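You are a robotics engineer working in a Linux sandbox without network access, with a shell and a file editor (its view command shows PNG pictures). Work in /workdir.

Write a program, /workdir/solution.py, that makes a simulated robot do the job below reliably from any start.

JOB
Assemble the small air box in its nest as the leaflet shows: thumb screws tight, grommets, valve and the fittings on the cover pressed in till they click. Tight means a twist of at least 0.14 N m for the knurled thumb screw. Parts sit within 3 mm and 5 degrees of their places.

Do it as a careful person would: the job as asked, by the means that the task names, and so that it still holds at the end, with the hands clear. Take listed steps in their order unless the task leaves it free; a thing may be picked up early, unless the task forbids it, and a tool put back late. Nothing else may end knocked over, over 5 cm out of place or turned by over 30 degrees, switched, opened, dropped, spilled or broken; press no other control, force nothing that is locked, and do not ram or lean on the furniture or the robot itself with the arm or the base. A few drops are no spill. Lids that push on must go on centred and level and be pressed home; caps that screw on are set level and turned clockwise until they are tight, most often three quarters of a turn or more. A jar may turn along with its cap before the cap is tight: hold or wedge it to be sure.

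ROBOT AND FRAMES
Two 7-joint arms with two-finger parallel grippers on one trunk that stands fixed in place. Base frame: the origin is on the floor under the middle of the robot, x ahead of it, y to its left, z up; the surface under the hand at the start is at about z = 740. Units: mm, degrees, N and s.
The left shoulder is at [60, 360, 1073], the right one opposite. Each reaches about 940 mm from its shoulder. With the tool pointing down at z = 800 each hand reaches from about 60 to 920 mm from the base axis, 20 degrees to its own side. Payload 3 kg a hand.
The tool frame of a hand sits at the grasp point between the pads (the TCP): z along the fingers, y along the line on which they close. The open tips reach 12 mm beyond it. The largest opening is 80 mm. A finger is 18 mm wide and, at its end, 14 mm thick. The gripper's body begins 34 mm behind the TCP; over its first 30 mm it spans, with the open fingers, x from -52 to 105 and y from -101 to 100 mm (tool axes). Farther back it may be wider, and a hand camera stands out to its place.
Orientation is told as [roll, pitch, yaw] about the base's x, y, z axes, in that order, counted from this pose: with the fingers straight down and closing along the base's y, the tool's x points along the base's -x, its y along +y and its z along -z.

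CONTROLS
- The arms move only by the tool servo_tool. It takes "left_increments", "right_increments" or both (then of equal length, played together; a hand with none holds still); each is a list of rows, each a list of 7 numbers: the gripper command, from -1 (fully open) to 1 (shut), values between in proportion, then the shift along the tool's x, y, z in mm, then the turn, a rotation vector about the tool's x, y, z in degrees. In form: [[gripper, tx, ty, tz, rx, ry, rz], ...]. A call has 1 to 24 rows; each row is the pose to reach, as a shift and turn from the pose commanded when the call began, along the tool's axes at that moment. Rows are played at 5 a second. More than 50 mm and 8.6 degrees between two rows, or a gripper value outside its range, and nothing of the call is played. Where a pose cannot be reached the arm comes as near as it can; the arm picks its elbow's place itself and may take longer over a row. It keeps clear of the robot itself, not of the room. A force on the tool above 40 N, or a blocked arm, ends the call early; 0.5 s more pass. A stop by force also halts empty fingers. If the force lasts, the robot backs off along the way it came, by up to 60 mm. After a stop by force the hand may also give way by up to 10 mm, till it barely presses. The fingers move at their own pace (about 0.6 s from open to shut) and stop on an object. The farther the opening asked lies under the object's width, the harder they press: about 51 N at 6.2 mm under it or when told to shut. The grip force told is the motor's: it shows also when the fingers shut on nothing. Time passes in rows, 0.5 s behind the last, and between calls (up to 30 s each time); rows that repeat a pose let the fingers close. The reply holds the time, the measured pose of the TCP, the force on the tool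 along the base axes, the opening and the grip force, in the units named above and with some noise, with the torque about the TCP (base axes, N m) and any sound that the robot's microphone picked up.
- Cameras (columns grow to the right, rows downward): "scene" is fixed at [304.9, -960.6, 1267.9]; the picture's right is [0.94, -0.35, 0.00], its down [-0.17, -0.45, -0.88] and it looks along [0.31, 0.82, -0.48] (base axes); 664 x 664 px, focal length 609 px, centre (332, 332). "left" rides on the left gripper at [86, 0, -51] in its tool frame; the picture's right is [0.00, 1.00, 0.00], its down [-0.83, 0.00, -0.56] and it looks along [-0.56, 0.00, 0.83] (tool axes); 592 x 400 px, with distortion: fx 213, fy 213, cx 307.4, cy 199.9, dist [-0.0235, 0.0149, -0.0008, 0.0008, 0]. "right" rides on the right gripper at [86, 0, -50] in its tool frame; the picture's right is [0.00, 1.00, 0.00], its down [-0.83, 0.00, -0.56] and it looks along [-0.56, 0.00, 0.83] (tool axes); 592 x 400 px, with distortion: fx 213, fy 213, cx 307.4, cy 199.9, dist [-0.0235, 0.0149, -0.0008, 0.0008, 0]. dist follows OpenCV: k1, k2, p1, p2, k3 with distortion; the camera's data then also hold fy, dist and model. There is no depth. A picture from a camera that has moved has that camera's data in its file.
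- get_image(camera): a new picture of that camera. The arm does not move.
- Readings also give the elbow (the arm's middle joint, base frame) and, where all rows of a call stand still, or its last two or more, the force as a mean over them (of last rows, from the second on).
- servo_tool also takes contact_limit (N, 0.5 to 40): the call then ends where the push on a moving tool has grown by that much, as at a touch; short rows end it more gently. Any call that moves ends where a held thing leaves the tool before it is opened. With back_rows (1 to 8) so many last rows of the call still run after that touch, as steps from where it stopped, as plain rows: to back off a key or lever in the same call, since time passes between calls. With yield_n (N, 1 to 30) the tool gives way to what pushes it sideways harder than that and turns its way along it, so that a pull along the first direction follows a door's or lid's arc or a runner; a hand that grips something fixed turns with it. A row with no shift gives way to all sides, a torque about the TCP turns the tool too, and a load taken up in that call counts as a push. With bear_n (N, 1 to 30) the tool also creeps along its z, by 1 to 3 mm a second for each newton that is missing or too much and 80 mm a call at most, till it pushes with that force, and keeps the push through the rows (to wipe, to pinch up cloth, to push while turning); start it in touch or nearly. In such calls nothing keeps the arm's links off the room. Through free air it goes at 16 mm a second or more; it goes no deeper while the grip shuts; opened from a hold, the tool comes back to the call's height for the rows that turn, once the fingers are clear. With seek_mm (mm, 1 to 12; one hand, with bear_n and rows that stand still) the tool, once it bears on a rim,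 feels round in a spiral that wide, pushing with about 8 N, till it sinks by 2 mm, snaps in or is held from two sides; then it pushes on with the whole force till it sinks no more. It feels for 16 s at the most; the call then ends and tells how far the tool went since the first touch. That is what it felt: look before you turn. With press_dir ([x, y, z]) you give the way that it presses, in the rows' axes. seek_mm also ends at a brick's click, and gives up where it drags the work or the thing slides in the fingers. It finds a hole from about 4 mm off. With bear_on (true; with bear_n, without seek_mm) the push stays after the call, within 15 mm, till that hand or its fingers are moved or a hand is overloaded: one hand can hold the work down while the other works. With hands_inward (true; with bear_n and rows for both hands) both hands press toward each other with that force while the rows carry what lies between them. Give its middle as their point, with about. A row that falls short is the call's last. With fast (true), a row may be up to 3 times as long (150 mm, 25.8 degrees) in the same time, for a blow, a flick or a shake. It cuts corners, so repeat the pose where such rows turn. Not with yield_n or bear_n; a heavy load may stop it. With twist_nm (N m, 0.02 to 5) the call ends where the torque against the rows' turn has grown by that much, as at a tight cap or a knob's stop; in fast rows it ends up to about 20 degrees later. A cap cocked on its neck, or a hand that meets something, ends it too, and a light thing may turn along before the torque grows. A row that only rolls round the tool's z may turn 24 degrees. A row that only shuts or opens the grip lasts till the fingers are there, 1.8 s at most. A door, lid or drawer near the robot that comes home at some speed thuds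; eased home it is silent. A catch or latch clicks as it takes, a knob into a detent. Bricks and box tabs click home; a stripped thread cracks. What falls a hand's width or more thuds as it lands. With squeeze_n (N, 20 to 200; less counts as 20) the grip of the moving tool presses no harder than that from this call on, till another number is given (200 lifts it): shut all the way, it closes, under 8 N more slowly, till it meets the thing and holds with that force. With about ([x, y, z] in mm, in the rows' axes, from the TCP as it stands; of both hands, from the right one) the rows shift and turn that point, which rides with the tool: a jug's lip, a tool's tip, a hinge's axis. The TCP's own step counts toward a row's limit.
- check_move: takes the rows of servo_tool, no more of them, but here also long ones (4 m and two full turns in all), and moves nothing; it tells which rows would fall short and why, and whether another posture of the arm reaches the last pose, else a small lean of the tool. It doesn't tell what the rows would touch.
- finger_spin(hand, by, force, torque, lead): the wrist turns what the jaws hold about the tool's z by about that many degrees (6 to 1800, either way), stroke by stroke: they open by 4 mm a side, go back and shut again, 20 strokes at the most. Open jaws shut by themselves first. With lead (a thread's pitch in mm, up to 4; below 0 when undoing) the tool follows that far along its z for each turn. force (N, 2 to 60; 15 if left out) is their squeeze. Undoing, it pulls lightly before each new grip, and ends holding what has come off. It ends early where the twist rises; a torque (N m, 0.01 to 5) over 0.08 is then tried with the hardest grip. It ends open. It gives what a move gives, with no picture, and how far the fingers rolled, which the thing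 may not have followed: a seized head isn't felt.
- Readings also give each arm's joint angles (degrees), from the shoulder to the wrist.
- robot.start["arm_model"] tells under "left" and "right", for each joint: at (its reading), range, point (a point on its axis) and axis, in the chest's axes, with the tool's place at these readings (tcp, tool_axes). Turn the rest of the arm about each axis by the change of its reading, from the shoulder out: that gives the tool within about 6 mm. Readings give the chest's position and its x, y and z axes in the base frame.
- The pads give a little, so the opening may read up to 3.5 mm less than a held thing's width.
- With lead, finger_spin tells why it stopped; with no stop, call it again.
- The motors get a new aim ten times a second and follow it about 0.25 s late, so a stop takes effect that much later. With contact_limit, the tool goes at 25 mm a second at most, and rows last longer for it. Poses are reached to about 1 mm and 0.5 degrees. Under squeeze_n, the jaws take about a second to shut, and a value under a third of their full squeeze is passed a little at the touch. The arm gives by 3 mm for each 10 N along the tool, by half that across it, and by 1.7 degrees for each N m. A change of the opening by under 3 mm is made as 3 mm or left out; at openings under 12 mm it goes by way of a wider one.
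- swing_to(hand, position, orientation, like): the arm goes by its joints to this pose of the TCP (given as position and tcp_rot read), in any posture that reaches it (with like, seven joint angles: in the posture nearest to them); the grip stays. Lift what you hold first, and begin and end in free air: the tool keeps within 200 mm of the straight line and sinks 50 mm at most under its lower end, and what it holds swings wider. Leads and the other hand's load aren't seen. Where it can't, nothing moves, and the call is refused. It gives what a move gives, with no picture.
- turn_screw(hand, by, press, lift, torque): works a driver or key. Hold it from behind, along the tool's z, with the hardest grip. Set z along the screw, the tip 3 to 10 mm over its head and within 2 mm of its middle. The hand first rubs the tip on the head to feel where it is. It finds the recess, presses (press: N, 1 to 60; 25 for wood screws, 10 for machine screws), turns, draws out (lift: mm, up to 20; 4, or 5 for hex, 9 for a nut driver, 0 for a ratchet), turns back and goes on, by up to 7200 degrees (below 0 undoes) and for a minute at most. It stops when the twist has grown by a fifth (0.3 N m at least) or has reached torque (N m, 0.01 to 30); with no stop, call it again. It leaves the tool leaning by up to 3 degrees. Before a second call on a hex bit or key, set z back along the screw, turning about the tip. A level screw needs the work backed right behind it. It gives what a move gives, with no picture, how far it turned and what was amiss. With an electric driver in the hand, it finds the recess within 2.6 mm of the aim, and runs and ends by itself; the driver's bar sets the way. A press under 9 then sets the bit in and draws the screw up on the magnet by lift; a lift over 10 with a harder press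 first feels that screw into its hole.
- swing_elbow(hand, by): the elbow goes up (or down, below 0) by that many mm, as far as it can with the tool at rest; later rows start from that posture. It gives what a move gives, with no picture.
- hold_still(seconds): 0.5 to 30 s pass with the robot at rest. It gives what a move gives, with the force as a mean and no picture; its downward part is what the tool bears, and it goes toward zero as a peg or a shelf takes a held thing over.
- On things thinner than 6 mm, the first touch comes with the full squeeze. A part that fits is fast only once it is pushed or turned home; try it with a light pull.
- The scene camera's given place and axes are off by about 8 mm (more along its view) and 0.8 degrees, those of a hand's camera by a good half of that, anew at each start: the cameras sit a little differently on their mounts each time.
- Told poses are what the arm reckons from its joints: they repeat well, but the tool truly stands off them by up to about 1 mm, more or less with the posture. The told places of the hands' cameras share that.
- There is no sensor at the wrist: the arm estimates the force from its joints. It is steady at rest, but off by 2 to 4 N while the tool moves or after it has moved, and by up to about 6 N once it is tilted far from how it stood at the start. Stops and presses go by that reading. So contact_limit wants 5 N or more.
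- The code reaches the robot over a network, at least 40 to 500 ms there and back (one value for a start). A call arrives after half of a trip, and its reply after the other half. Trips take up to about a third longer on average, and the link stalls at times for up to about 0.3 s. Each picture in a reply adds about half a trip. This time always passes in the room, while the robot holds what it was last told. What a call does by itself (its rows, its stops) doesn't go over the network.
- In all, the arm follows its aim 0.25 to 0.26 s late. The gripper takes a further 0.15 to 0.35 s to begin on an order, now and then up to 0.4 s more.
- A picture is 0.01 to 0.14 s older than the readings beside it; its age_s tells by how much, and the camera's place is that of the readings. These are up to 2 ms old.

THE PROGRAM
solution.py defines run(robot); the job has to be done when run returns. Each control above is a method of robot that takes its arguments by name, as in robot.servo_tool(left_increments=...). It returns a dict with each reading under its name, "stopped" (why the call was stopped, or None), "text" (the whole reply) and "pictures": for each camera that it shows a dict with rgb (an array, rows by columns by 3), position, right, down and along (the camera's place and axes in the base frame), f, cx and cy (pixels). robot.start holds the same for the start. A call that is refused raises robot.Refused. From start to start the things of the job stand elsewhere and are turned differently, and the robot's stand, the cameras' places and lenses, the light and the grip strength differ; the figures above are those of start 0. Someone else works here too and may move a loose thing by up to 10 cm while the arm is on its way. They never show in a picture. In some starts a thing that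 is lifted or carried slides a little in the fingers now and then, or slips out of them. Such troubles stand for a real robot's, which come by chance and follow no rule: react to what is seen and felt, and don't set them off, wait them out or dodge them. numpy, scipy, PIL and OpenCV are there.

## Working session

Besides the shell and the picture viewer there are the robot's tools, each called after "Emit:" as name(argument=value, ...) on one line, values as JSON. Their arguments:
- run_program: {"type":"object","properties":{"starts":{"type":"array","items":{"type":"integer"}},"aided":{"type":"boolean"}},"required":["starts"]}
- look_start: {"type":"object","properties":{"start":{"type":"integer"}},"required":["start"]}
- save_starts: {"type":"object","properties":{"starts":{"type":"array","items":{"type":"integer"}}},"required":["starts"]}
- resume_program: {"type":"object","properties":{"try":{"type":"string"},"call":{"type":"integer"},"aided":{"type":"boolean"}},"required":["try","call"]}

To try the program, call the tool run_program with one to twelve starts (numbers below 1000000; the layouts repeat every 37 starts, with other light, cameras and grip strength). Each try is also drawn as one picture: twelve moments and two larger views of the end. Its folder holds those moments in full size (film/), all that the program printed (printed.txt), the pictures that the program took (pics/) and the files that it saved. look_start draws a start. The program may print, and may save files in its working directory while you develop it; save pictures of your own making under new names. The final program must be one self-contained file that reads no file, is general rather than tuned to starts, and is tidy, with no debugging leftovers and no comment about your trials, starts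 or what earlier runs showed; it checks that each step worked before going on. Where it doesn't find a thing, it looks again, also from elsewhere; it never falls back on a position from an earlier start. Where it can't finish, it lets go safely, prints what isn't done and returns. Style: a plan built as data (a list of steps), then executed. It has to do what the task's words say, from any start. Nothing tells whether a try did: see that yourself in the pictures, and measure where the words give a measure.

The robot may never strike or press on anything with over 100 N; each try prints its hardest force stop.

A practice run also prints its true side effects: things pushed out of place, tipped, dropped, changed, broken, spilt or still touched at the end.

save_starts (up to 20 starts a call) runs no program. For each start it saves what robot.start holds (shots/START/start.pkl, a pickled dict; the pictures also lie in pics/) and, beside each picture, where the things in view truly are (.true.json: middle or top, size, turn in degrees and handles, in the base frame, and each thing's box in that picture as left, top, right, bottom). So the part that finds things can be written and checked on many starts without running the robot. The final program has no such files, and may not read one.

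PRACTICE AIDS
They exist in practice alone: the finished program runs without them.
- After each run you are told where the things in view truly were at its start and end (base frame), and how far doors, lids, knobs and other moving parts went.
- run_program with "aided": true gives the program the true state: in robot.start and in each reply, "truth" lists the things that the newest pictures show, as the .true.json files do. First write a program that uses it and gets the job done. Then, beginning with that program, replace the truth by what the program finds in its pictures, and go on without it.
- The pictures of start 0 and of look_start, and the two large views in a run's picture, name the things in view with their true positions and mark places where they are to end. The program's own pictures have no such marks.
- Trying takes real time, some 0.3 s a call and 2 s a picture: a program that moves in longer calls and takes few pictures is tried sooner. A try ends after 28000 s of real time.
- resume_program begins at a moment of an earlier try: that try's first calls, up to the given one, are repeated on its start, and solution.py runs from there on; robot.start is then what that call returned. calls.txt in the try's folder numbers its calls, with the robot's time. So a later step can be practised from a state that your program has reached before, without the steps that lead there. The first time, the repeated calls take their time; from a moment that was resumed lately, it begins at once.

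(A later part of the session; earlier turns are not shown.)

View /workdir/v/a.png

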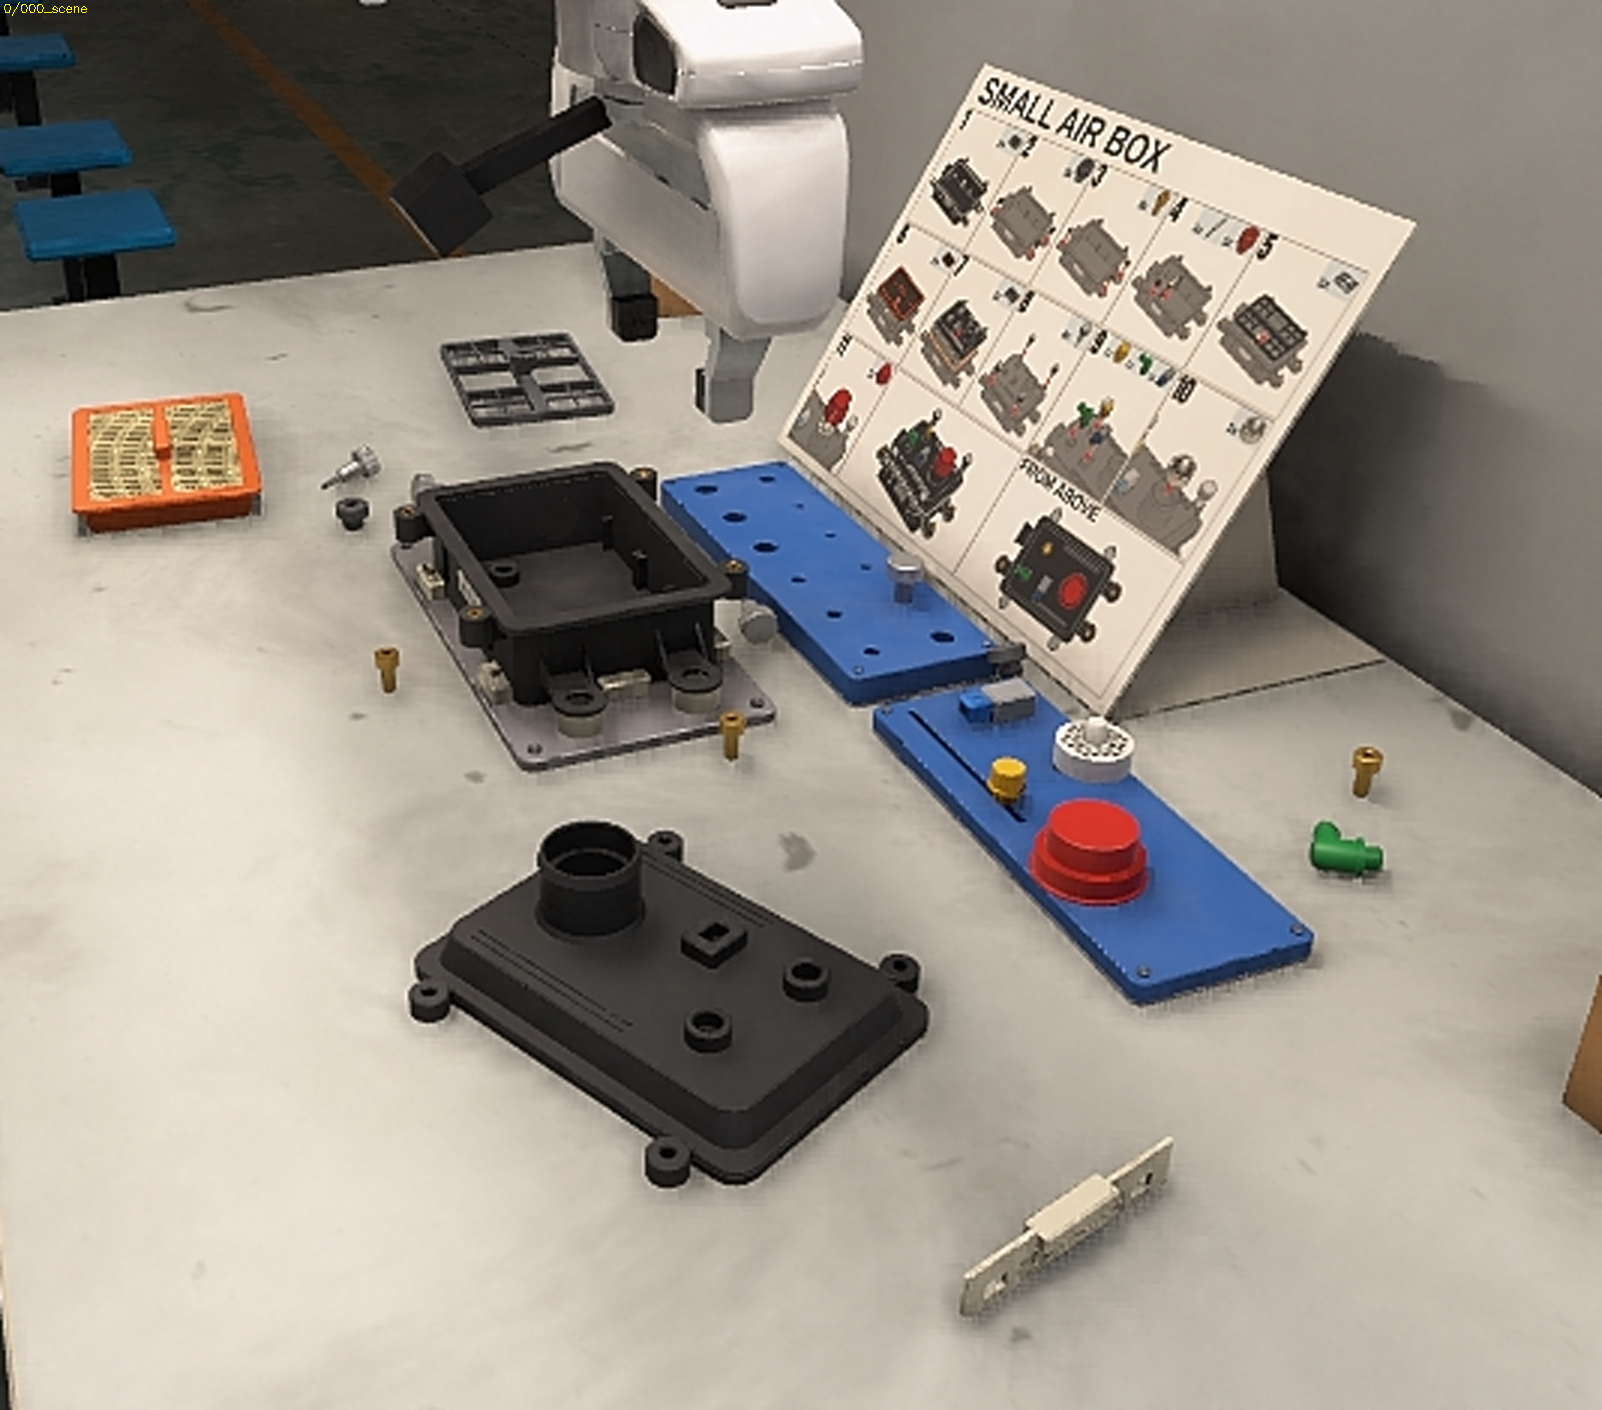

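View /workdir/v/b.png

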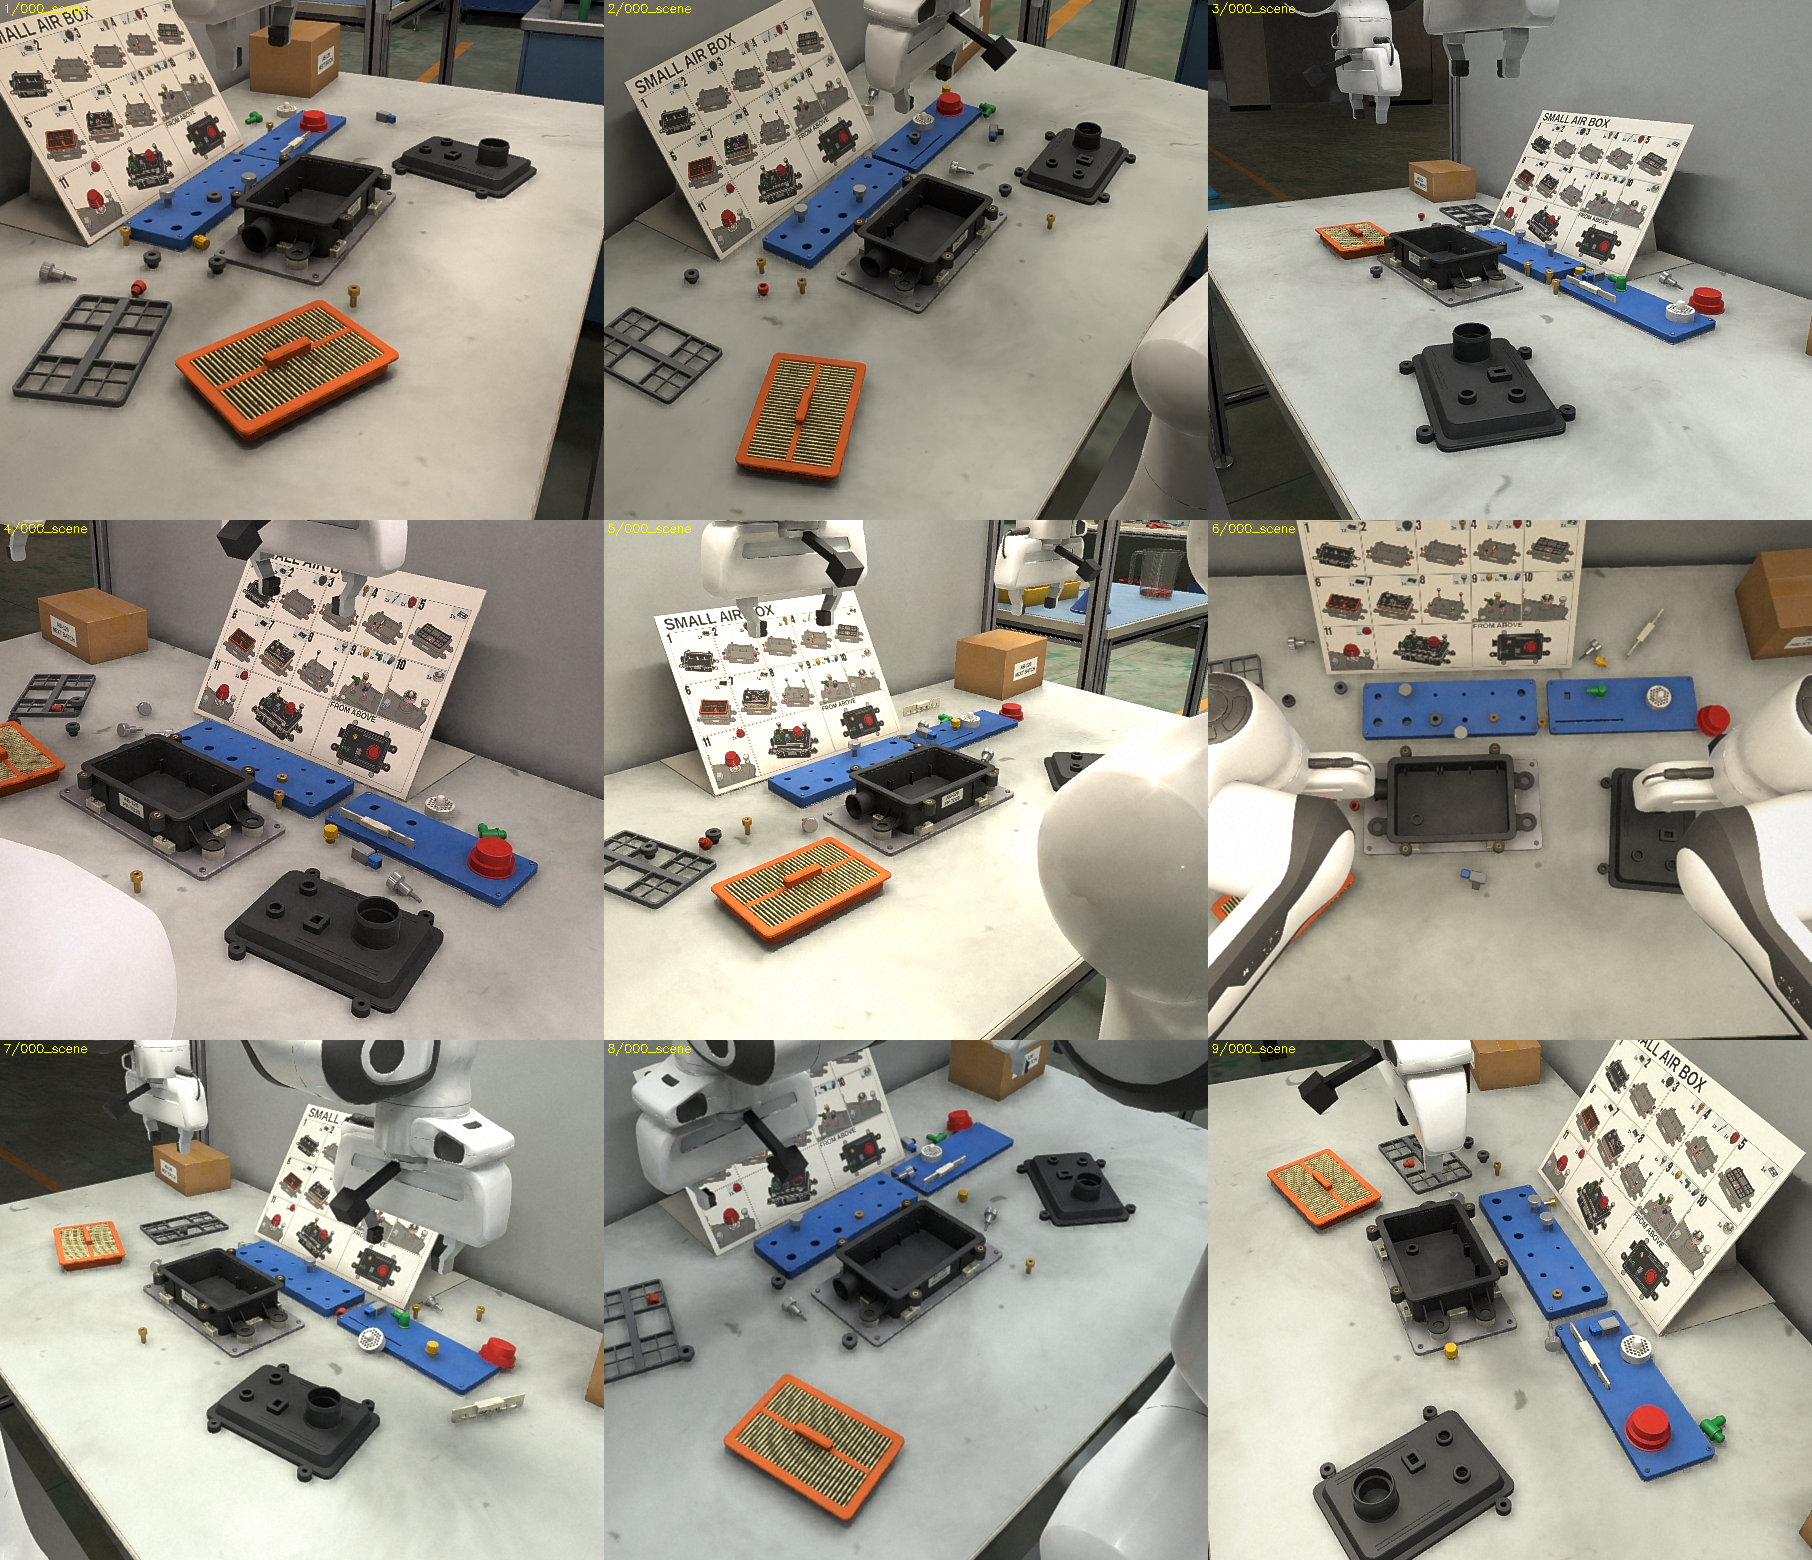

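```bash
cd /workdir; cat > tools/truth.py <<'E'
import json,collections
def things(s):
    out=[]
    for c in ('scene','left','right'):
        for t in json.load(open(f'shots/{s}/pics/000_{c}.true.json'))['things']:
            if not any(o['name']==t['name'] and o['centre']==t['centre'] for o in out): out.append(t)
    return out
if __name__=='__main__':
    by=collections.defaultdict(list)
    for s in range(40):
        for t in things(s): by[t['name']].append((s,t))
    for n,l in by.items():
        print('==',n,len(l),l[0][1]['size'], set(k for _,t in l for k in t))
        print(' | '.join(f"{s}:{t['centre'][0]:.0f},{t['centre'][1]:.0f},{t['centre'][2]:.0f} y{t['yaw']:.0f} t{t['tilt']}" for s,t in l))
E
python3 tools/truth.py
```

```text
== water baffle 40 [12.0, 112.0, 22.0] {'tilt', 'yaw', 'centre', 'foot_top_z', 'box', 'size', 'name'}
0:625,-568,751 y-74 t0 | 1:697,-282,753 y0 t0 | 2:904,-227,751 y-67 t0 | 3:747,-132,753 y0 t0 | 4:697,-182,753 y0 t0 | 5:925,-331,751 y-1 t0 | 6:854,-291,751 y51 t0 | 7:674,-508,751 y-111 t0 | 8:697,-132,753 y0 t0 | 9:697,-282,753 y0 t0 | 10:697,-182,753 y0 t0 | 11:747,-232,753 y0 t0 | 12:658,-430,751 y113 t0 | 13:673,-127,751 y-179 t0 | 14:697,-282,753 y0 t0 | 15:697,-182,753 y0 t0 | 16:925,-171,751 y44 t0 | 17:697,-132,753 y0 t0 | 18:815,-347,751 y172 t0 | 19:697,-282,753 y0 t0 | 20:697,-232,753 y0 t0 | 21:697,-232,753 y0 t0 | 22:697,-232,753 y0 t0 | 23:874,-156,751 y165 t0 | 24:747,-232,753 y0 t0 | 25:697,-182,753 y0 t0 | 26:697,-182,753 y0 t0 | 27:799,-275,751 y-156 t0 | 28:747,-232,753 y0 t0 | 29:697,-282,753 y0 t0 | 30:697,-182,753 y0 t0 | 31:914,-357,751 y104 t0 | 32:827,-347,751 y175 t0 | 33:890,-243,751 y48 t0 | 34:682,-403,751 y69 t0 | 35:747,-182,753 y0 t0 | 36:697,-232,753 y0 t0 | 37:625,-568,751 y-74 t0 | 38:697,-282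,753 y0 t0 | 39:904,-227,751 y-67 t0
== support grid 40 [171.0, 111.0, 9.0] {'tilt', 'yaw', 'centre', 'foot_top_z', 'box', 'size', 'name'}
0:715,354,744 y-97 t0 | 1:642,303,744 y-72 t0 | 2:755,460,744 y-179 t0 | 3:876,432,744 y82 t0 | 4:681,481,744 y43 t0 | 5:733,405,744 y-161 t0 | 6:746,419,744 y9 t0 | 7:700,287,744 y173 t0 | 8:753,471,744 y159 t0 | 9:629,250,744 y-81 t0 | 10:791,372,744 y100 t0 | 11:824,353,744 y-25 t0 | 12:770,460,744 y173 t0 | 13:709,444,744 y-160 t0 | 14:753,300,744 y-148 t0 | 15:748,387,744 y-76 t0 | 16:803,464,744 y2 t0 | 17:775,429,744 y3 t0 | 18:697,240,744 y-89 t0 | 19:655,291,744 y-13 t0 | 20:700,307,744 y-90 t0 | 21:714,338,744 y-174 t0 | 22:628,366,744 y-89 t0 | 23:790,512,744 y87 t0 | 24:829,343,744 y60 t0 | 25:839,386,744 y-115 t0 | 26:726,415,744 y148 t0 | 27:728,441,744 y-92 t0 | 28:719,235,744 y0 t0 | 29:675,213,744 y-90 t0 | 30:790,374,744 y92 t0 | 31:710,233,744 y-96 t0 | 32:701,351,744 y-96 t0 | 33:729,378,744 y-178 t0 | 34:781,393,744 y-177 t0 | 35:764,394,744 y-120 t0 | 36:704,312,744 y-5 t0 | 37:715,354,744 y-97 t0 | 38:642,303,744 y-72 t0 | 39:755,460,744 y-179 t0
== small filter element 40 [186.0, 126.0, 36.0] {'tilt', 'yaw', 'centre', 'foot_top_z', 'box', 'size', 'name'}
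0:417,272,758 y-96 t0 | 1:447,255,758 y63 t0 | 2:505,440,758 y113 t0 | 3:539,350,758 y-92 t0 | 4:476,320,758 y80 t0 | 5:542,282,758 y89 t0 | 6:428,309,758 y-46 t0 | 7:484,311,758 y71 t0 | 8:421,408,758 y-167 t0 | 9:440,217,758 y-72 t0 | 10:513,423,758 y92 t0 | 11:553,304,758 y-84 t0 | 12:510,433,758 y119 t0 | 13:439,466,758 y-87 t0 | 14:448,249,758 y4 t0 | 15:374,254,758 y77 t0 | 16:605,412,758 y-85 t0 | 17:441,437,758 y126 t0 | 18:469,290,758 y143 t0 | 19:448,226,758 y-76 t0 | 20:444,336,758 y-150 t0 | 21:371,247,758 y3 t0 | 22:345,282,758 y-148 t0 | 23:501,413,758 y47 t0 | 24:540,279,758 y16 t0 | 25:417,328,758 y-36 t0 | 26:497,308,758 y5 t0 | 27:395,295,758 y20 t0 | 28:419,255,758 y-23 t0 | 29:474,319,758 y-138 t0 | 30:399,351,758 y16 t0 | 31:522,251,758 y56 t0 | 32:505,248,758 y-168 t0 | 33:457,322,758 y-64 t0 | 34:548,397,758 y-97 t0 | 35:563,353,758 y-81 t0 | 36:420,266,758 y-138 t0 | 37:417,272,758 y-96 t0 | 38:447,255,758 y63 t0 | 39:505,440,758 y113 t0
== small air box cover 40 [196.0, 172.0, 58.0] {'tilt', 'yaw', 'centre', 'foot_top_z', 'box', 'size', 'name'}
0:539,-384,769 y116 t0 | 1:424,-340,769 y167 t0 | 2:452,-289,769 y-87 t0 | 3:445,-274,769 y72 t0 | 4:513,-261,769 y-80 t0 | 5:474,-317,769 y-138 t0 | 6:512,-270,769 y-7 t0 | 7:465,-351,769 y-76 t0 | 8:511,-273,769 y144 t0 | 9:428,-382,769 y-165 t0 | 10:512,-326,769 y-170 t0 | 11:440,-302,769 y-111 t0 | 12:474,-189,769 y92 t0 | 13:503,-227,769 y113 t0 | 14:503,-379,769 y91 t0 | 15:447,-257,769 y22 t0 | 16:526,-154,769 y178 t0 | 17:439,-253,769 y-166 t0 | 18:435,-341,769 y-87 t0 | 19:466,-354,769 y-115 t0 | 20:452,-369,769 y52 t0 | 21:380,-294,769 y-105 t0 | 22:504,-352,769 y7 t0 | 23:375,-119,769 y6 t0 | 24:491,-337,769 y-146 t0 | 25:461,-242,769 y-9 t0 | 26:449,-277,769 y-88 t0 | 27:520,-295,769 y-160 t0 |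 28:469,-320,769 y95 t0 | 29:523,-299,769 y180 t0 | 30:512,-353,769 y22 t0 | 31:507,-397,769 y164 t0 | 32:509,-359,769 y-180 t0 | 33:505,-265,769 y-39 t0 | 34:471,-192,769 y-36 t0 | 35:543,-283,769 y-72 t0 | 36:363,-287,769 y-115 t0 | 37:539,-384,769 y116 t0 | 38:424,-340,769 y167 t0 | 39:452,-289,769 y-87 t0
== brass bush 119 [14.0, 14.0, 25.0] {'tilt', 'yaw', 'centre', 'foot_top_z', 'box', 'size', 'name'}
0:491,-80,752 y118 t0 | 0:933,-365,752 y106 t0 | 0:645,-215,752 y102 t0 | 1:755,110,752 y-52 t0 | 1:436,110,752 y-117 t0 | 1:777,-339,752 y170 t0 | 2:656,244,752 y56 t0 | 2:416,-101,752 y78 t0 | 2:736,240,752 y9 t0 | 3:714,-87,752 y27 t0 | 3:730,-50,755 y-165 t6 | 3:723,1,755 y88 t0 | 4:424,-51,752 y-76 t0 | 4:702,-22,755 y-90 t0 | 4:670,-45,752 y104 t0 | 5:717,249,752 y27 t0 | 5:592,-158,752 y129 t0 | 5:676,-161,752 y112 t0 | 6:622,260,752 y-2 t0 | 6:702,-22,755 y-90 t0 | 6:692,-100,755 y63 t5 | 7:403,-65,752 y-28 t0 | 7:873,-359,752 y104 t0 | 7:796,-287,752 y17 t0 | 8:702,76,755 y-90 t0 | 8:435,-39,752 y5 t0 | 8:669,4,752 y-57 t0 | 9:739,165,752 y130 t0 | 9:787,51,746 y65 t79 | 9:702,-170,755 y-90 t0 | 10:543,-112,752 y-99 t0 | 10:780,-158,752 y107 t0 | 10:580,-107,752 y59 t0 | 11:650,247,752 y-123 t0 | 11:621,-382,752 y121 t0 | 11:624,-301,752 y105 t0 | 12:670,201,752 y-94 t0 | 12:672,21,755 y-2 t5 | 12:773,-56,752 y48 t0 | 13:519,263,752 y-124 t0 | 13:864,-177,752 y144 t0 | 13:398,-2,752 y-139 t0 | 14:610,130,752 y54 t0 | 14:702,-122,755 y-90 t0 | 14:672,-172,755 y-29 t5 | 15:780,-249,752 y-45 t0 | 15:590,267,752 y6 t0 | 15:695,-405,752 y130 t0 | 16:752,76,755 y-90 t0 | 16:752,28,755 y-90 t0 | 16:678,-288,752 y-52 t0 | 17:547,276,752 y-63 t0 | 17:867,-189,752 y30 t0 | 17:496,-83,752 y158 t0 | 18:741,102,752 y67 t0 | 18:886,-322,752 y67 t0 | 18:583,-225,752 y8 t0 |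 19:605,126,752 y163 t0 | 19:809,-282,752 y-31 t0 | 19:634,-293,752 y102 t0 | 20:871,-238,752 y2 t0 | 20:825,263,752 y135 t0 | 20:683,-157,746 y91 t79 | 21:415,-74,752 y-102 t0 | 21:743,-199,755 y-154 t0 | 21:622,-226,752 y-163 t0 | 22:702,-24,755 y-90 t0 | 22:699,120,755 y83 t5 | 22:646,-421,752 y19 t0 | 23:763,-2,753 y174 t5 | 23:788,-87,752 y167 t0 | 23:668,117,752 y56 t0 | 24:723,-152,752 y124 t0 | 24:713,-47,746 y93 t79 | 24:807,-158,752 y-121 t0 | 25:702,26,755 y-90 t0 | 25:847,-274,752 y-176 t0 | 25:623,-173,752 y-64 t0 | 26:531,-133,752 y174 t0 | 26:762,-103,752 y18 t0 | 26:781,-266,752 y-104 t0 | 27:664,146,746 y-88 t79 | 27:811,301,752 y-123 t0 | 27:620,-118,752 y146 t0 | 28:710,157,752 y-114 t0 | 28:838,-450,752 y84 t0 | 29:729,-205,752 y-37 t0 | 29:702,-122,755 y-90 t0 | 29:702,-170,755 y-90 t0 | 30:702,26,755 y-90 t0 | 30:588,-151,752 y-45 t0 | 30:672,111,755 y-7 t4 | 31:752,-74,755 y-90 t0 | 31:470,-83,752 y95 t0 | 31:722,-256,752 y52 t0 | 32:486,130,752 y-149 t0 | 32:540,-247,752 y68 t0 | 32:575,-472,752 y-34 t0 | 33:784,247,752 y-97 t0 | 33:716,15,752 y4 t0 | 33:671,-387,752 y-139 t0 | 34:723,132,755 y-17 t1 | 34:467,129,752 y-38 t0 | 34:661,-241,752 y-146 t0 | 35:722,-17,755 y70 t4 | 35:653,-113,752 y-129 t0 | 35:752,-70,755 y-90 t0 | 36:666,-50,752 y-176 t0 | 36:702,-72,755 y-90 t0 | 36:711,-160,752 y42 t29 | 37:491,-80,752 y118 t0 | 37:933,-365,752 y106 t0 | 37:645,-215,752 y102 t0 | 38:755,110,752 y-52 t0 | 38:436,110,752 y-117 t0 | 38:777,-339,752 y170 t0 | 39:656,244,752 y56 t0 | 39:416,-101,752 y78 t0 | 39:736,240,752 y9 t0
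== flow straightener 40 [39.0, 39.0, 26.0] {'tilt', 'yaw', 'centre', 'foot_top_z', 'box', 'size', 'name'}
0:809,-306,766 y-20 t0 | 1:803,-460,753 y122 t0 | 2:743,-250,766 y-13 t0 | 3:786,-278,766 y-38 t0 | 4:809,-207,753 y-42 t0 | 5:781,-320,766 y-90 t0 | 6:731,-299,766 y-131 t0 | 7:665,-304,761 y-99 t33 | 8:749,-152,766 y-81 t0 | 9:758,-297,766 y-105 t0 | 10:830,-277,753 y128 t0 | 11:772,-445,753 y134 t0 | 12:820,-175,753 y21 t0 | 13:833,-274,753 y-15 t0 | 14:729,-392,766 y101 t0 | 15:648,-149,753 y-104 t0 | 16:854,-265,753 y-95 t0 | 17:786,-343,753 y6 t0 | 18:731,-214,766 y101 t6 | 19:623,-481,753 y-170 t0 | 20:560,-184,753 y-14 t0 | 21:772,-460,753 y-136 t0 | 22:529,-180,753 y75 t0 | 23:664,-221,761 y-163 t31 | 24:858,-366,753 y145 t0 | 25:722,-328,766 y-85 t0 | 26:688,-417,753 y-154 t0 | 27:729,-213,766 y-170 t0 | 28:788,-352,766 y-121 t0 | 29:634,-480,753 y-140 t0 | 30:733,-294,766 y-87 t0 | 31:690,-329,753 y121 t0 | 32:708,-398,766 y-98 t0 | 33:755,-308,766 y-8 t0 | 34:769,-195,766 y-103 t0 | 35:792,-229,766 y-179 t0 | 36:714,-340,766 y-153 t0 | 37:809,-306,766 y-20 t0 | 38:803,-460,753 y122 t0 | 39:743,-250,766 y-13 t0
== mounting grommet 119 [22.0, 22.0, 18.0] {'tilt', 'yaw', 'centre', 'foot_top_z', 'box', 'size', 'name'}
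0:715,353,758 y-49 t0 | 0:523,140,749 y106 t0 | 0:818,-208,759 y173 t30 | 1:612,115,749 y20 t0 | 1:691,140,749 y156 t0 | 1:702,-26,760 y-90 t0 | 2:810,313,749 y-109 t0 | 2:519,-144,749 y-82 t0 | 2:724,-187,762 y-119 t0 | 3:497,148,749 y83 t0 | 3:734,357,749 y44 t0 | 3:855,341,749 y-180 t0 | 4:666,395,758 y-53 t0 | 4:613,334,749 y-92 t0 | 4:567,429,749 y-21 t180 | 5:750,381,749 y124 t0 | 5:728,297,749 y-116 t0 | 5:804,-157,752 y7 t9 | 6:751,323,749 y75 t180 | 6:768,234,749 y28 t0 | 6:702,74,760 y-90 t0 | 7:681,260,750 y58 t90 | 7:643,116,749 y6 t0 | 8:652,443,749 y108 t0 | 8:515,266,749 y-65 t0 | 8:678,265,749 y-89 t0 | 9:634,298,749 y29 t0 | 9:720,268,749 y-129 t0 | 9:731,214,749 y151 t0 | 10:588,244,749 y-10 t0 | 10:818,331,749 y-57 t180 | 10:750,240,749 y-144 t0 | 11:691,228,749 y55 t0 | 11:752,355,749 y87 t0 | 11:830,328,750 y32 t90 | 12:475,270,749 y-52 t0 | 12:680,362,749 y-70 t0 | 12:729,-238,762 y-76 t0 | 13:608,262,749 y-48 t0 | 13:476,318,749 y-179 t0 | 13:702,124,760 y-90 t0 | 14:800,219,749 y-168 t180 | 14:688,173,749 y42 t0 | 14:549,114,749 y54 t0 | 15:760,322,758 y-25 t0 | 15:738,223,749 y-58 t0 | 15:715,301,758 y-87 t0 | 16:498,341,749 y59 t0 | 16:780,398,749 y-103 t0 | 16:707,329,749 y-27 t0 | 17:672,423,749 y-46 t0 | 17:494,273,749 y-73 t0 | 17:823,-147,749 y-60 t0 | 18:675,227,750 y24 t90 | 18:709,343,750 y32 t90 | 18:704,159,758 y-39 t0 | 19:718,253,750 y65 t90 | 19:655,219,749 y26 t0 | 19:752,180,749 y143 t0 | 20:773,309,749 y128 t0 | 20:716,239,751 y180 t90 | 20:674,161,749 y-91 t0 | 21:643,354,750 y102 t90 | 21:646,184,749 y28 t0 | 21:702,24,760 y-90 t0 | 22:621,238,749 y15 t0 | 22:696,218,749 y-141 t0 | 22:702,24,760 y-90 t0 | 23:659,498,749 y-121 t0 | 23:778,485,758 y-57 t1 | 23:718,510,749 y-105 t0 | 24:713,169,749 y167 t0 | 24:765,273,749 y-112 t0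 | 24:790,181,749 y102 t0 | 25:565,207,749 y-177 t0 | 25:651,378,749 y-139 t0 | 25:652,-128,749 y3 t0 | 26:627,444,749 y-48 t0 | 26:815,-200,749 y-69 t180 | 26:662,368,749 y135 t0 | 27:720,396,758 y-4 t0 | 27:637,311,749 y7 t0 | 27:789,416,749 y100 t0 | 28:804,362,749 y-157 t0 | 28:756,182,758 y-159 t0 | 28:673,199,749 y46 t64 | 29:476,136,749 y103 t0 | 29:771,252,749 y24 t0 | 29:579,113,749 y77 t0 | 30:713,243,749 y16 t0 | 30:666,251,749 y-161 t0 | 30:596,241,749 y-14 t0 | 31:801,243,749 y0 t180 | 31:717,316,758 y-15 t0 | 31:795,134,749 y16 t180 | 32:770,189,749 y-169 t0 | 32:702,22,760 y-90 t0 | 32:702,-26,760 y-90 t0 | 33:624,319,749 y-58 t0 | 33:660,412,750 y170 t90 | 33:685,-214,749 y-22 t180 | 34:783,432,752 y-155 t158 | 34:721,479,749 y-88 t0 | 34:828,381,752 y32 t49 | 35:735,301,749 y-78 t0 | 35:752,122,760 y-90 t0 | 35:807,303,749 y154 t0 | 36:608,188,749 y-58 t0 | 36:663,278,749 y-77 t0 | 36:615,-218,749 y103 t0 | 37:715,353,758 y-49 t0 | 37:523,140,749 y106 t0 | 37:818,-208,759 y173 t30 | 38:612,115,749 y20 t0 | 38:691,140,749 y156 t0 | 38:702,-26,760 y-90 t0 | 39:810,313,749 y-109 t0 | 39:519,-144,749 y-82 t0 | 39:724,-187,762 y-119 t0
== knurled thumb screw 160 [22.0, 22.0, 43.0] {'tilt', 'yaw', 'centre', 'foot_top_z', 'box', 'size', 'name'}
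0:592,156,748 y-2 t74 | 0:537,214,748 y150 t75 | 0:715,-87,751 y80 t90 | 0:798,-122,765 y-90 t0 | 1:748,22,765 y-90 t0 | 1:773,216,748 y-115 t75 | 1:673,-72,765 y-109 t6 | 1:888,-347,748 y-46 t75 | 2:748,122,765 y-90 t0 | 2:612,-164,748 y72 t75 | 2:700,26,765 y-5 t0 | 2:892,-301,748 y63 t75 | 3:803,259,748 y24 t75 | 3:798,124,765 y-90 t0 | 3:905,-168,748 y-40 t75 | 3:798,28,765 y-90 t0 | 4:679,272,748 y43 t75 | 4:743,326,748 y71 t74 | 4:628,-275,748 y27 t74 | 4:690,220,751 y130 t90 | 5:678,173,748 y-66 t75 | 5:655,-212,748 y63 t75 | 5:798,-24,765 y-90 t0 | 5:836,-230,748 y57 t75 | 6:748,122,765 y-90 t0 | 6:826,-192,748 y81 t75 | 6:856,304,751 y-88 t90 | 6:673,33,765 y-171 t5 | 7:743,106,751 y-15 t90 | 7:557,153,751 y44 t90 | 7:748,-74,765 y-90 t0 | 7:844,-288,751 y-106 t90 | 8:748,172,765 y-90 t0 | 8:615,281,748 y139 t75 | 8:556,-87,748 y70 t75 | 8:738,-64,759 y-85 t67 | 9:748,22,765 y-90 t0 | 9:748,-26,765 y-90 t0 | 9:645,125,748 y142 t75 | 9:668,-228,751 y71 t90 | 10:663,234,748 y-84 t75 | 10:698,122,765 y-166 t5 | 10:803,-224,748 y15 t75 | 10:512,225,751 y-103 t90 | 11:750,-24,765 y-142 t0 | 11:717,124,748 y-81 t74 | 11:797,-122,763 y21 t20 | 11:701,-242,751 y54 t90 | 12:745,260,748 y21 t75 | 12:747,307,748 y-140 t75 | 12:805,-240,748 y-22 t75 | 12:744,-159,764 y-163 t5 | 13:756,256,748 y-132 t75 | 13:748,124,765 y-90 t0 | 13:748,76,765 y-90 t0 | 13:748,28,765 y-90 t0 | 14:673,-10,765 y-37 t5 | 14:819,180,748 y2 t74 | 14:559,-235,751 y171 t90 | 14:748,-122,765 y-90 t0 | 15:736,-118,764 y-48 t90 | 15:621,365,748 y-51 t74 | 15:858,-287,748 y9 t75 | 15:748,-22,765 y-90 t0 | 16:793,288,748 y-23 t75 | 16:717,196,748 y118 t75 | 16:735,-58,751 y83 t90 | 16:789,-61,757 y135 t59 | 17:657,269,748 y128 t75 | 17:748,124,765 y-90 t0 | 17:748,76,765 y-90 t0 | 17:658,328,748 y92 t75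 | 18:612,106,748 y-97 t75 | 18:805,271,751 y115 t90 | 18:651,-211,751 y122 t90 | 18:748,-122,765 y-90 t0 | 19:755,108,748 y12 t75 | 19:748,-26,765 y-90 t0 | 19:698,-24,765 y-144 t4 | 19:745,-168,765 y-157 t3 | 20:391,125,751 y-82 t90 | 20:748,24,765 y-90 t0 | 20:616,-163,751 y161 t90 | 20:716,168,751 y21 t90 | 21:752,155,748 y27 t75 | 21:748,24,765 y-90 t0 | 21:748,-24,765 y-90 t0 | 21:748,-72,765 y-90 t0 | 22:722,172,748 y100 t75 | 22:748,24,765 y-90 t0 | 22:784,-308,754 y30 t97 | 22:746,-117,765 y147 t2 | 23:745,310,748 y5 t75 | 23:681,-7,748 y29 t75 | 23:748,126,765 y-90 t0 | 23:748,78,765 y-90 t0 | 24:798,72,765 y-90 t0 | 24:798,24,765 y-90 t0 | 24:752,69,762 y94 t25 | 24:896,-302,748 y-129 t75 | 25:693,-98,765 y40 t2 | 25:748,74,765 y-90 t0 | 25:748,26,765 y-90 t0 | 25:648,240,748 y3 t75 | 26:710,240,748 y153 t75 | 26:748,74,765 y-90 t0 | 26:617,-251,751 y-48 t90 | 26:706,-99,765 y1 t4 | 27:707,210,748 y24 t75 | 27:763,-108,748 y142 t75 | 27:713,-117,764 y-56 t90 | 27:402,44,748 y134 t75 | 28:722,334,748 y-10 t75 | 28:798,24,765 y-90 t0 | 28:798,-24,765 y-90 t0 | 28:798,-72,765 y-90 t0 | 29:748,22,765 y-90 t0 | 29:748,-26,765 y-90 t0 | 29:770,204,748 y39 t75 | 29:790,-333,753 y-21 t96 | 30:364,121,748 y171 t74 | 30:748,74,765 y-90 t0 | 30:445,-181,748 y-179 t75 | 30:444,-115,751 y174 t90 | 31:667,-238,748 y-71 t74 | 31:711,-125,751 y-100 t90 | 31:818,187,751 y-34 t90 | 31:709,-383,751 y-112 t90 | 32:618,121,748 y134 t75 | 32:686,160,748 y-64 t74 | 32:885,-306,751 y-49 t90 | 32:677,-201,751 y-18 t90 | 33:726,276,751 y-5 t90 | 33:664,-224,751 y83 t90 | 33:650,245,751 y-150 t90 | 33:798,-22,765 y-90 t0 | 34:819,290,751 y79 t90 | 34:785,-53,754 y-98 t71 | 34:798,76,765 y-90 t0 | 34:740,-69,764 y-47 t90 | 35:771,235,748 y-67 t75 | 35:798,74,765 y-90 t0 | 35:711,230,748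 y-51 t74 | 35:798,-22,765 y-90 t0 | 36:743,180,748 y-127 t75 | 36:748,24,765 y-90 t0 | 36:751,-168,760 y-177 t72 | 36:889,-242,751 y177 t90 | 37:592,156,748 y-2 t74 | 37:537,214,748 y150 t75 | 37:715,-87,751 y80 t90 | 37:798,-122,765 y-90 t0 | 38:748,22,765 y-90 t0 | 38:773,216,748 y-115 t75 | 38:673,-72,765 y-109 t6 | 38:888,-347,748 y-46 t75 | 39:748,122,765 y-90 t0 | 39:612,-164,748 y72 t75 | 39:700,26,765 y-5 t0 | 39:892,-301,748 y63 t75
== drain valve 40 [16.0, 16.0, 18.0] {'tilt', 'yaw', 'centre', 'foot_top_z', 'box', 'size', 'name'}
0:625,108,749 y-91 t0 | 1:669,201,748 y11 t90 | 2:702,278,749 y155 t0 | 3:748,458,749 y96 t0 | 4:643,421,748 y40 t90 | 5:718,317,752 y-165 t143 | 6:563,206,749 y17 t0 | 7:703,-204,748 y118 t90 | 8:781,420,748 y-111 t90 | 9:598,244,748 y-82 t90 | 10:657,313,749 y-12 t0 | 11:789,212,749 y160 t0 | 12:669,286,749 y-118 t0 | 13:681,254,749 y-13 t0 | 14:693,117,749 y52 t0 | 15:797,352,748 y-172 t90 | 16:698,445,748 y98 t90 | 17:720,356,749 y14 t0 | 18:619,257,749 y-3 t0 | 19:692,204,749 y-8 t0 | 20:775,176,749 y95 t0 | 21:588,278,749 y-113 t0 | 22:667,169,749 y-147 t0 | 23:686,392,749 y149 t0 | 24:734,214,749 y-168 t0 | 25:758,221,749 y-32 t0 | 26:642,250,749 y-107 t0 | 27:646,412,749 y21 t0 | 28:496,-32,749 y152 t0 | 29:446,-53,749 y60 t0 | 30:768,384,749 y-76 t180 | 31:745,184,748 y-80 t90 | 32:701,105,749 y108 t0 | 33:838,287,749 y-147 t0 | 34:760,259,749 y-25 t0 | 35:674,299,749 y-67 t0 | 36:663,186,749 y-179 t0 | 37:625,108,749 y-91 t0 | 38:669,201,748 y11 t90 | 39:702,278,749 y155 t0
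== blanking bung 2 [18.0, 18.0, 21.0] {'tilt', 'yaw', 'centre', 'foot_top_z', 'box', 'size', 'name'}
7:711,-384,763 y67 t0 | 28:849,-312,750 y-27 t0
```

Emit:
look_start(start=6)

```text
t: 0.0
left_position: [515.1, 230.8, 1023.4]
left_tcp_rot: [-0.1, 0.1, 0.1]
left_force: [0.0, 0.0, 0.0]
left_ft_torque: [0.0, 0.0, 0.0]
left_gripper_width: 79.9
left_finger_force: 0.0
left_joint angles: [10.1, -9.4, 5.6, 136.8, 1.2, 52.6, 15.0]
left_elbow: [88.1, 346.9, 1398.1]
right_position: [476.9, -251.8, 1079.0]
right_tcp_rot: [0.0, 0.1, 0.0]
right_force: [0.0, 0.0, 0.0]
right_ft_torque: [0.0, 0.0, 0.0]
right_gripper_width: 79.9
right_finger_force: 0.0
right_joint angles: [7.4, -20.7, 6.7, 139.2, 2.6, 61.5, 12.4]
right_elbow: [24.1, -355.0, 1398.1]
chest position: [-0.0, 0.1, 1072.9]
chest axes: [[1.0, -0.0002, 0.0], [0.0002, 1.0, 0.0], [0.0, 0.0, 1.0]]
pictures: runs/003_start6/pics/000_scene.png, runs/003_start6/pics/000_right.png, runs/003_start6/pics/000_left.png
```

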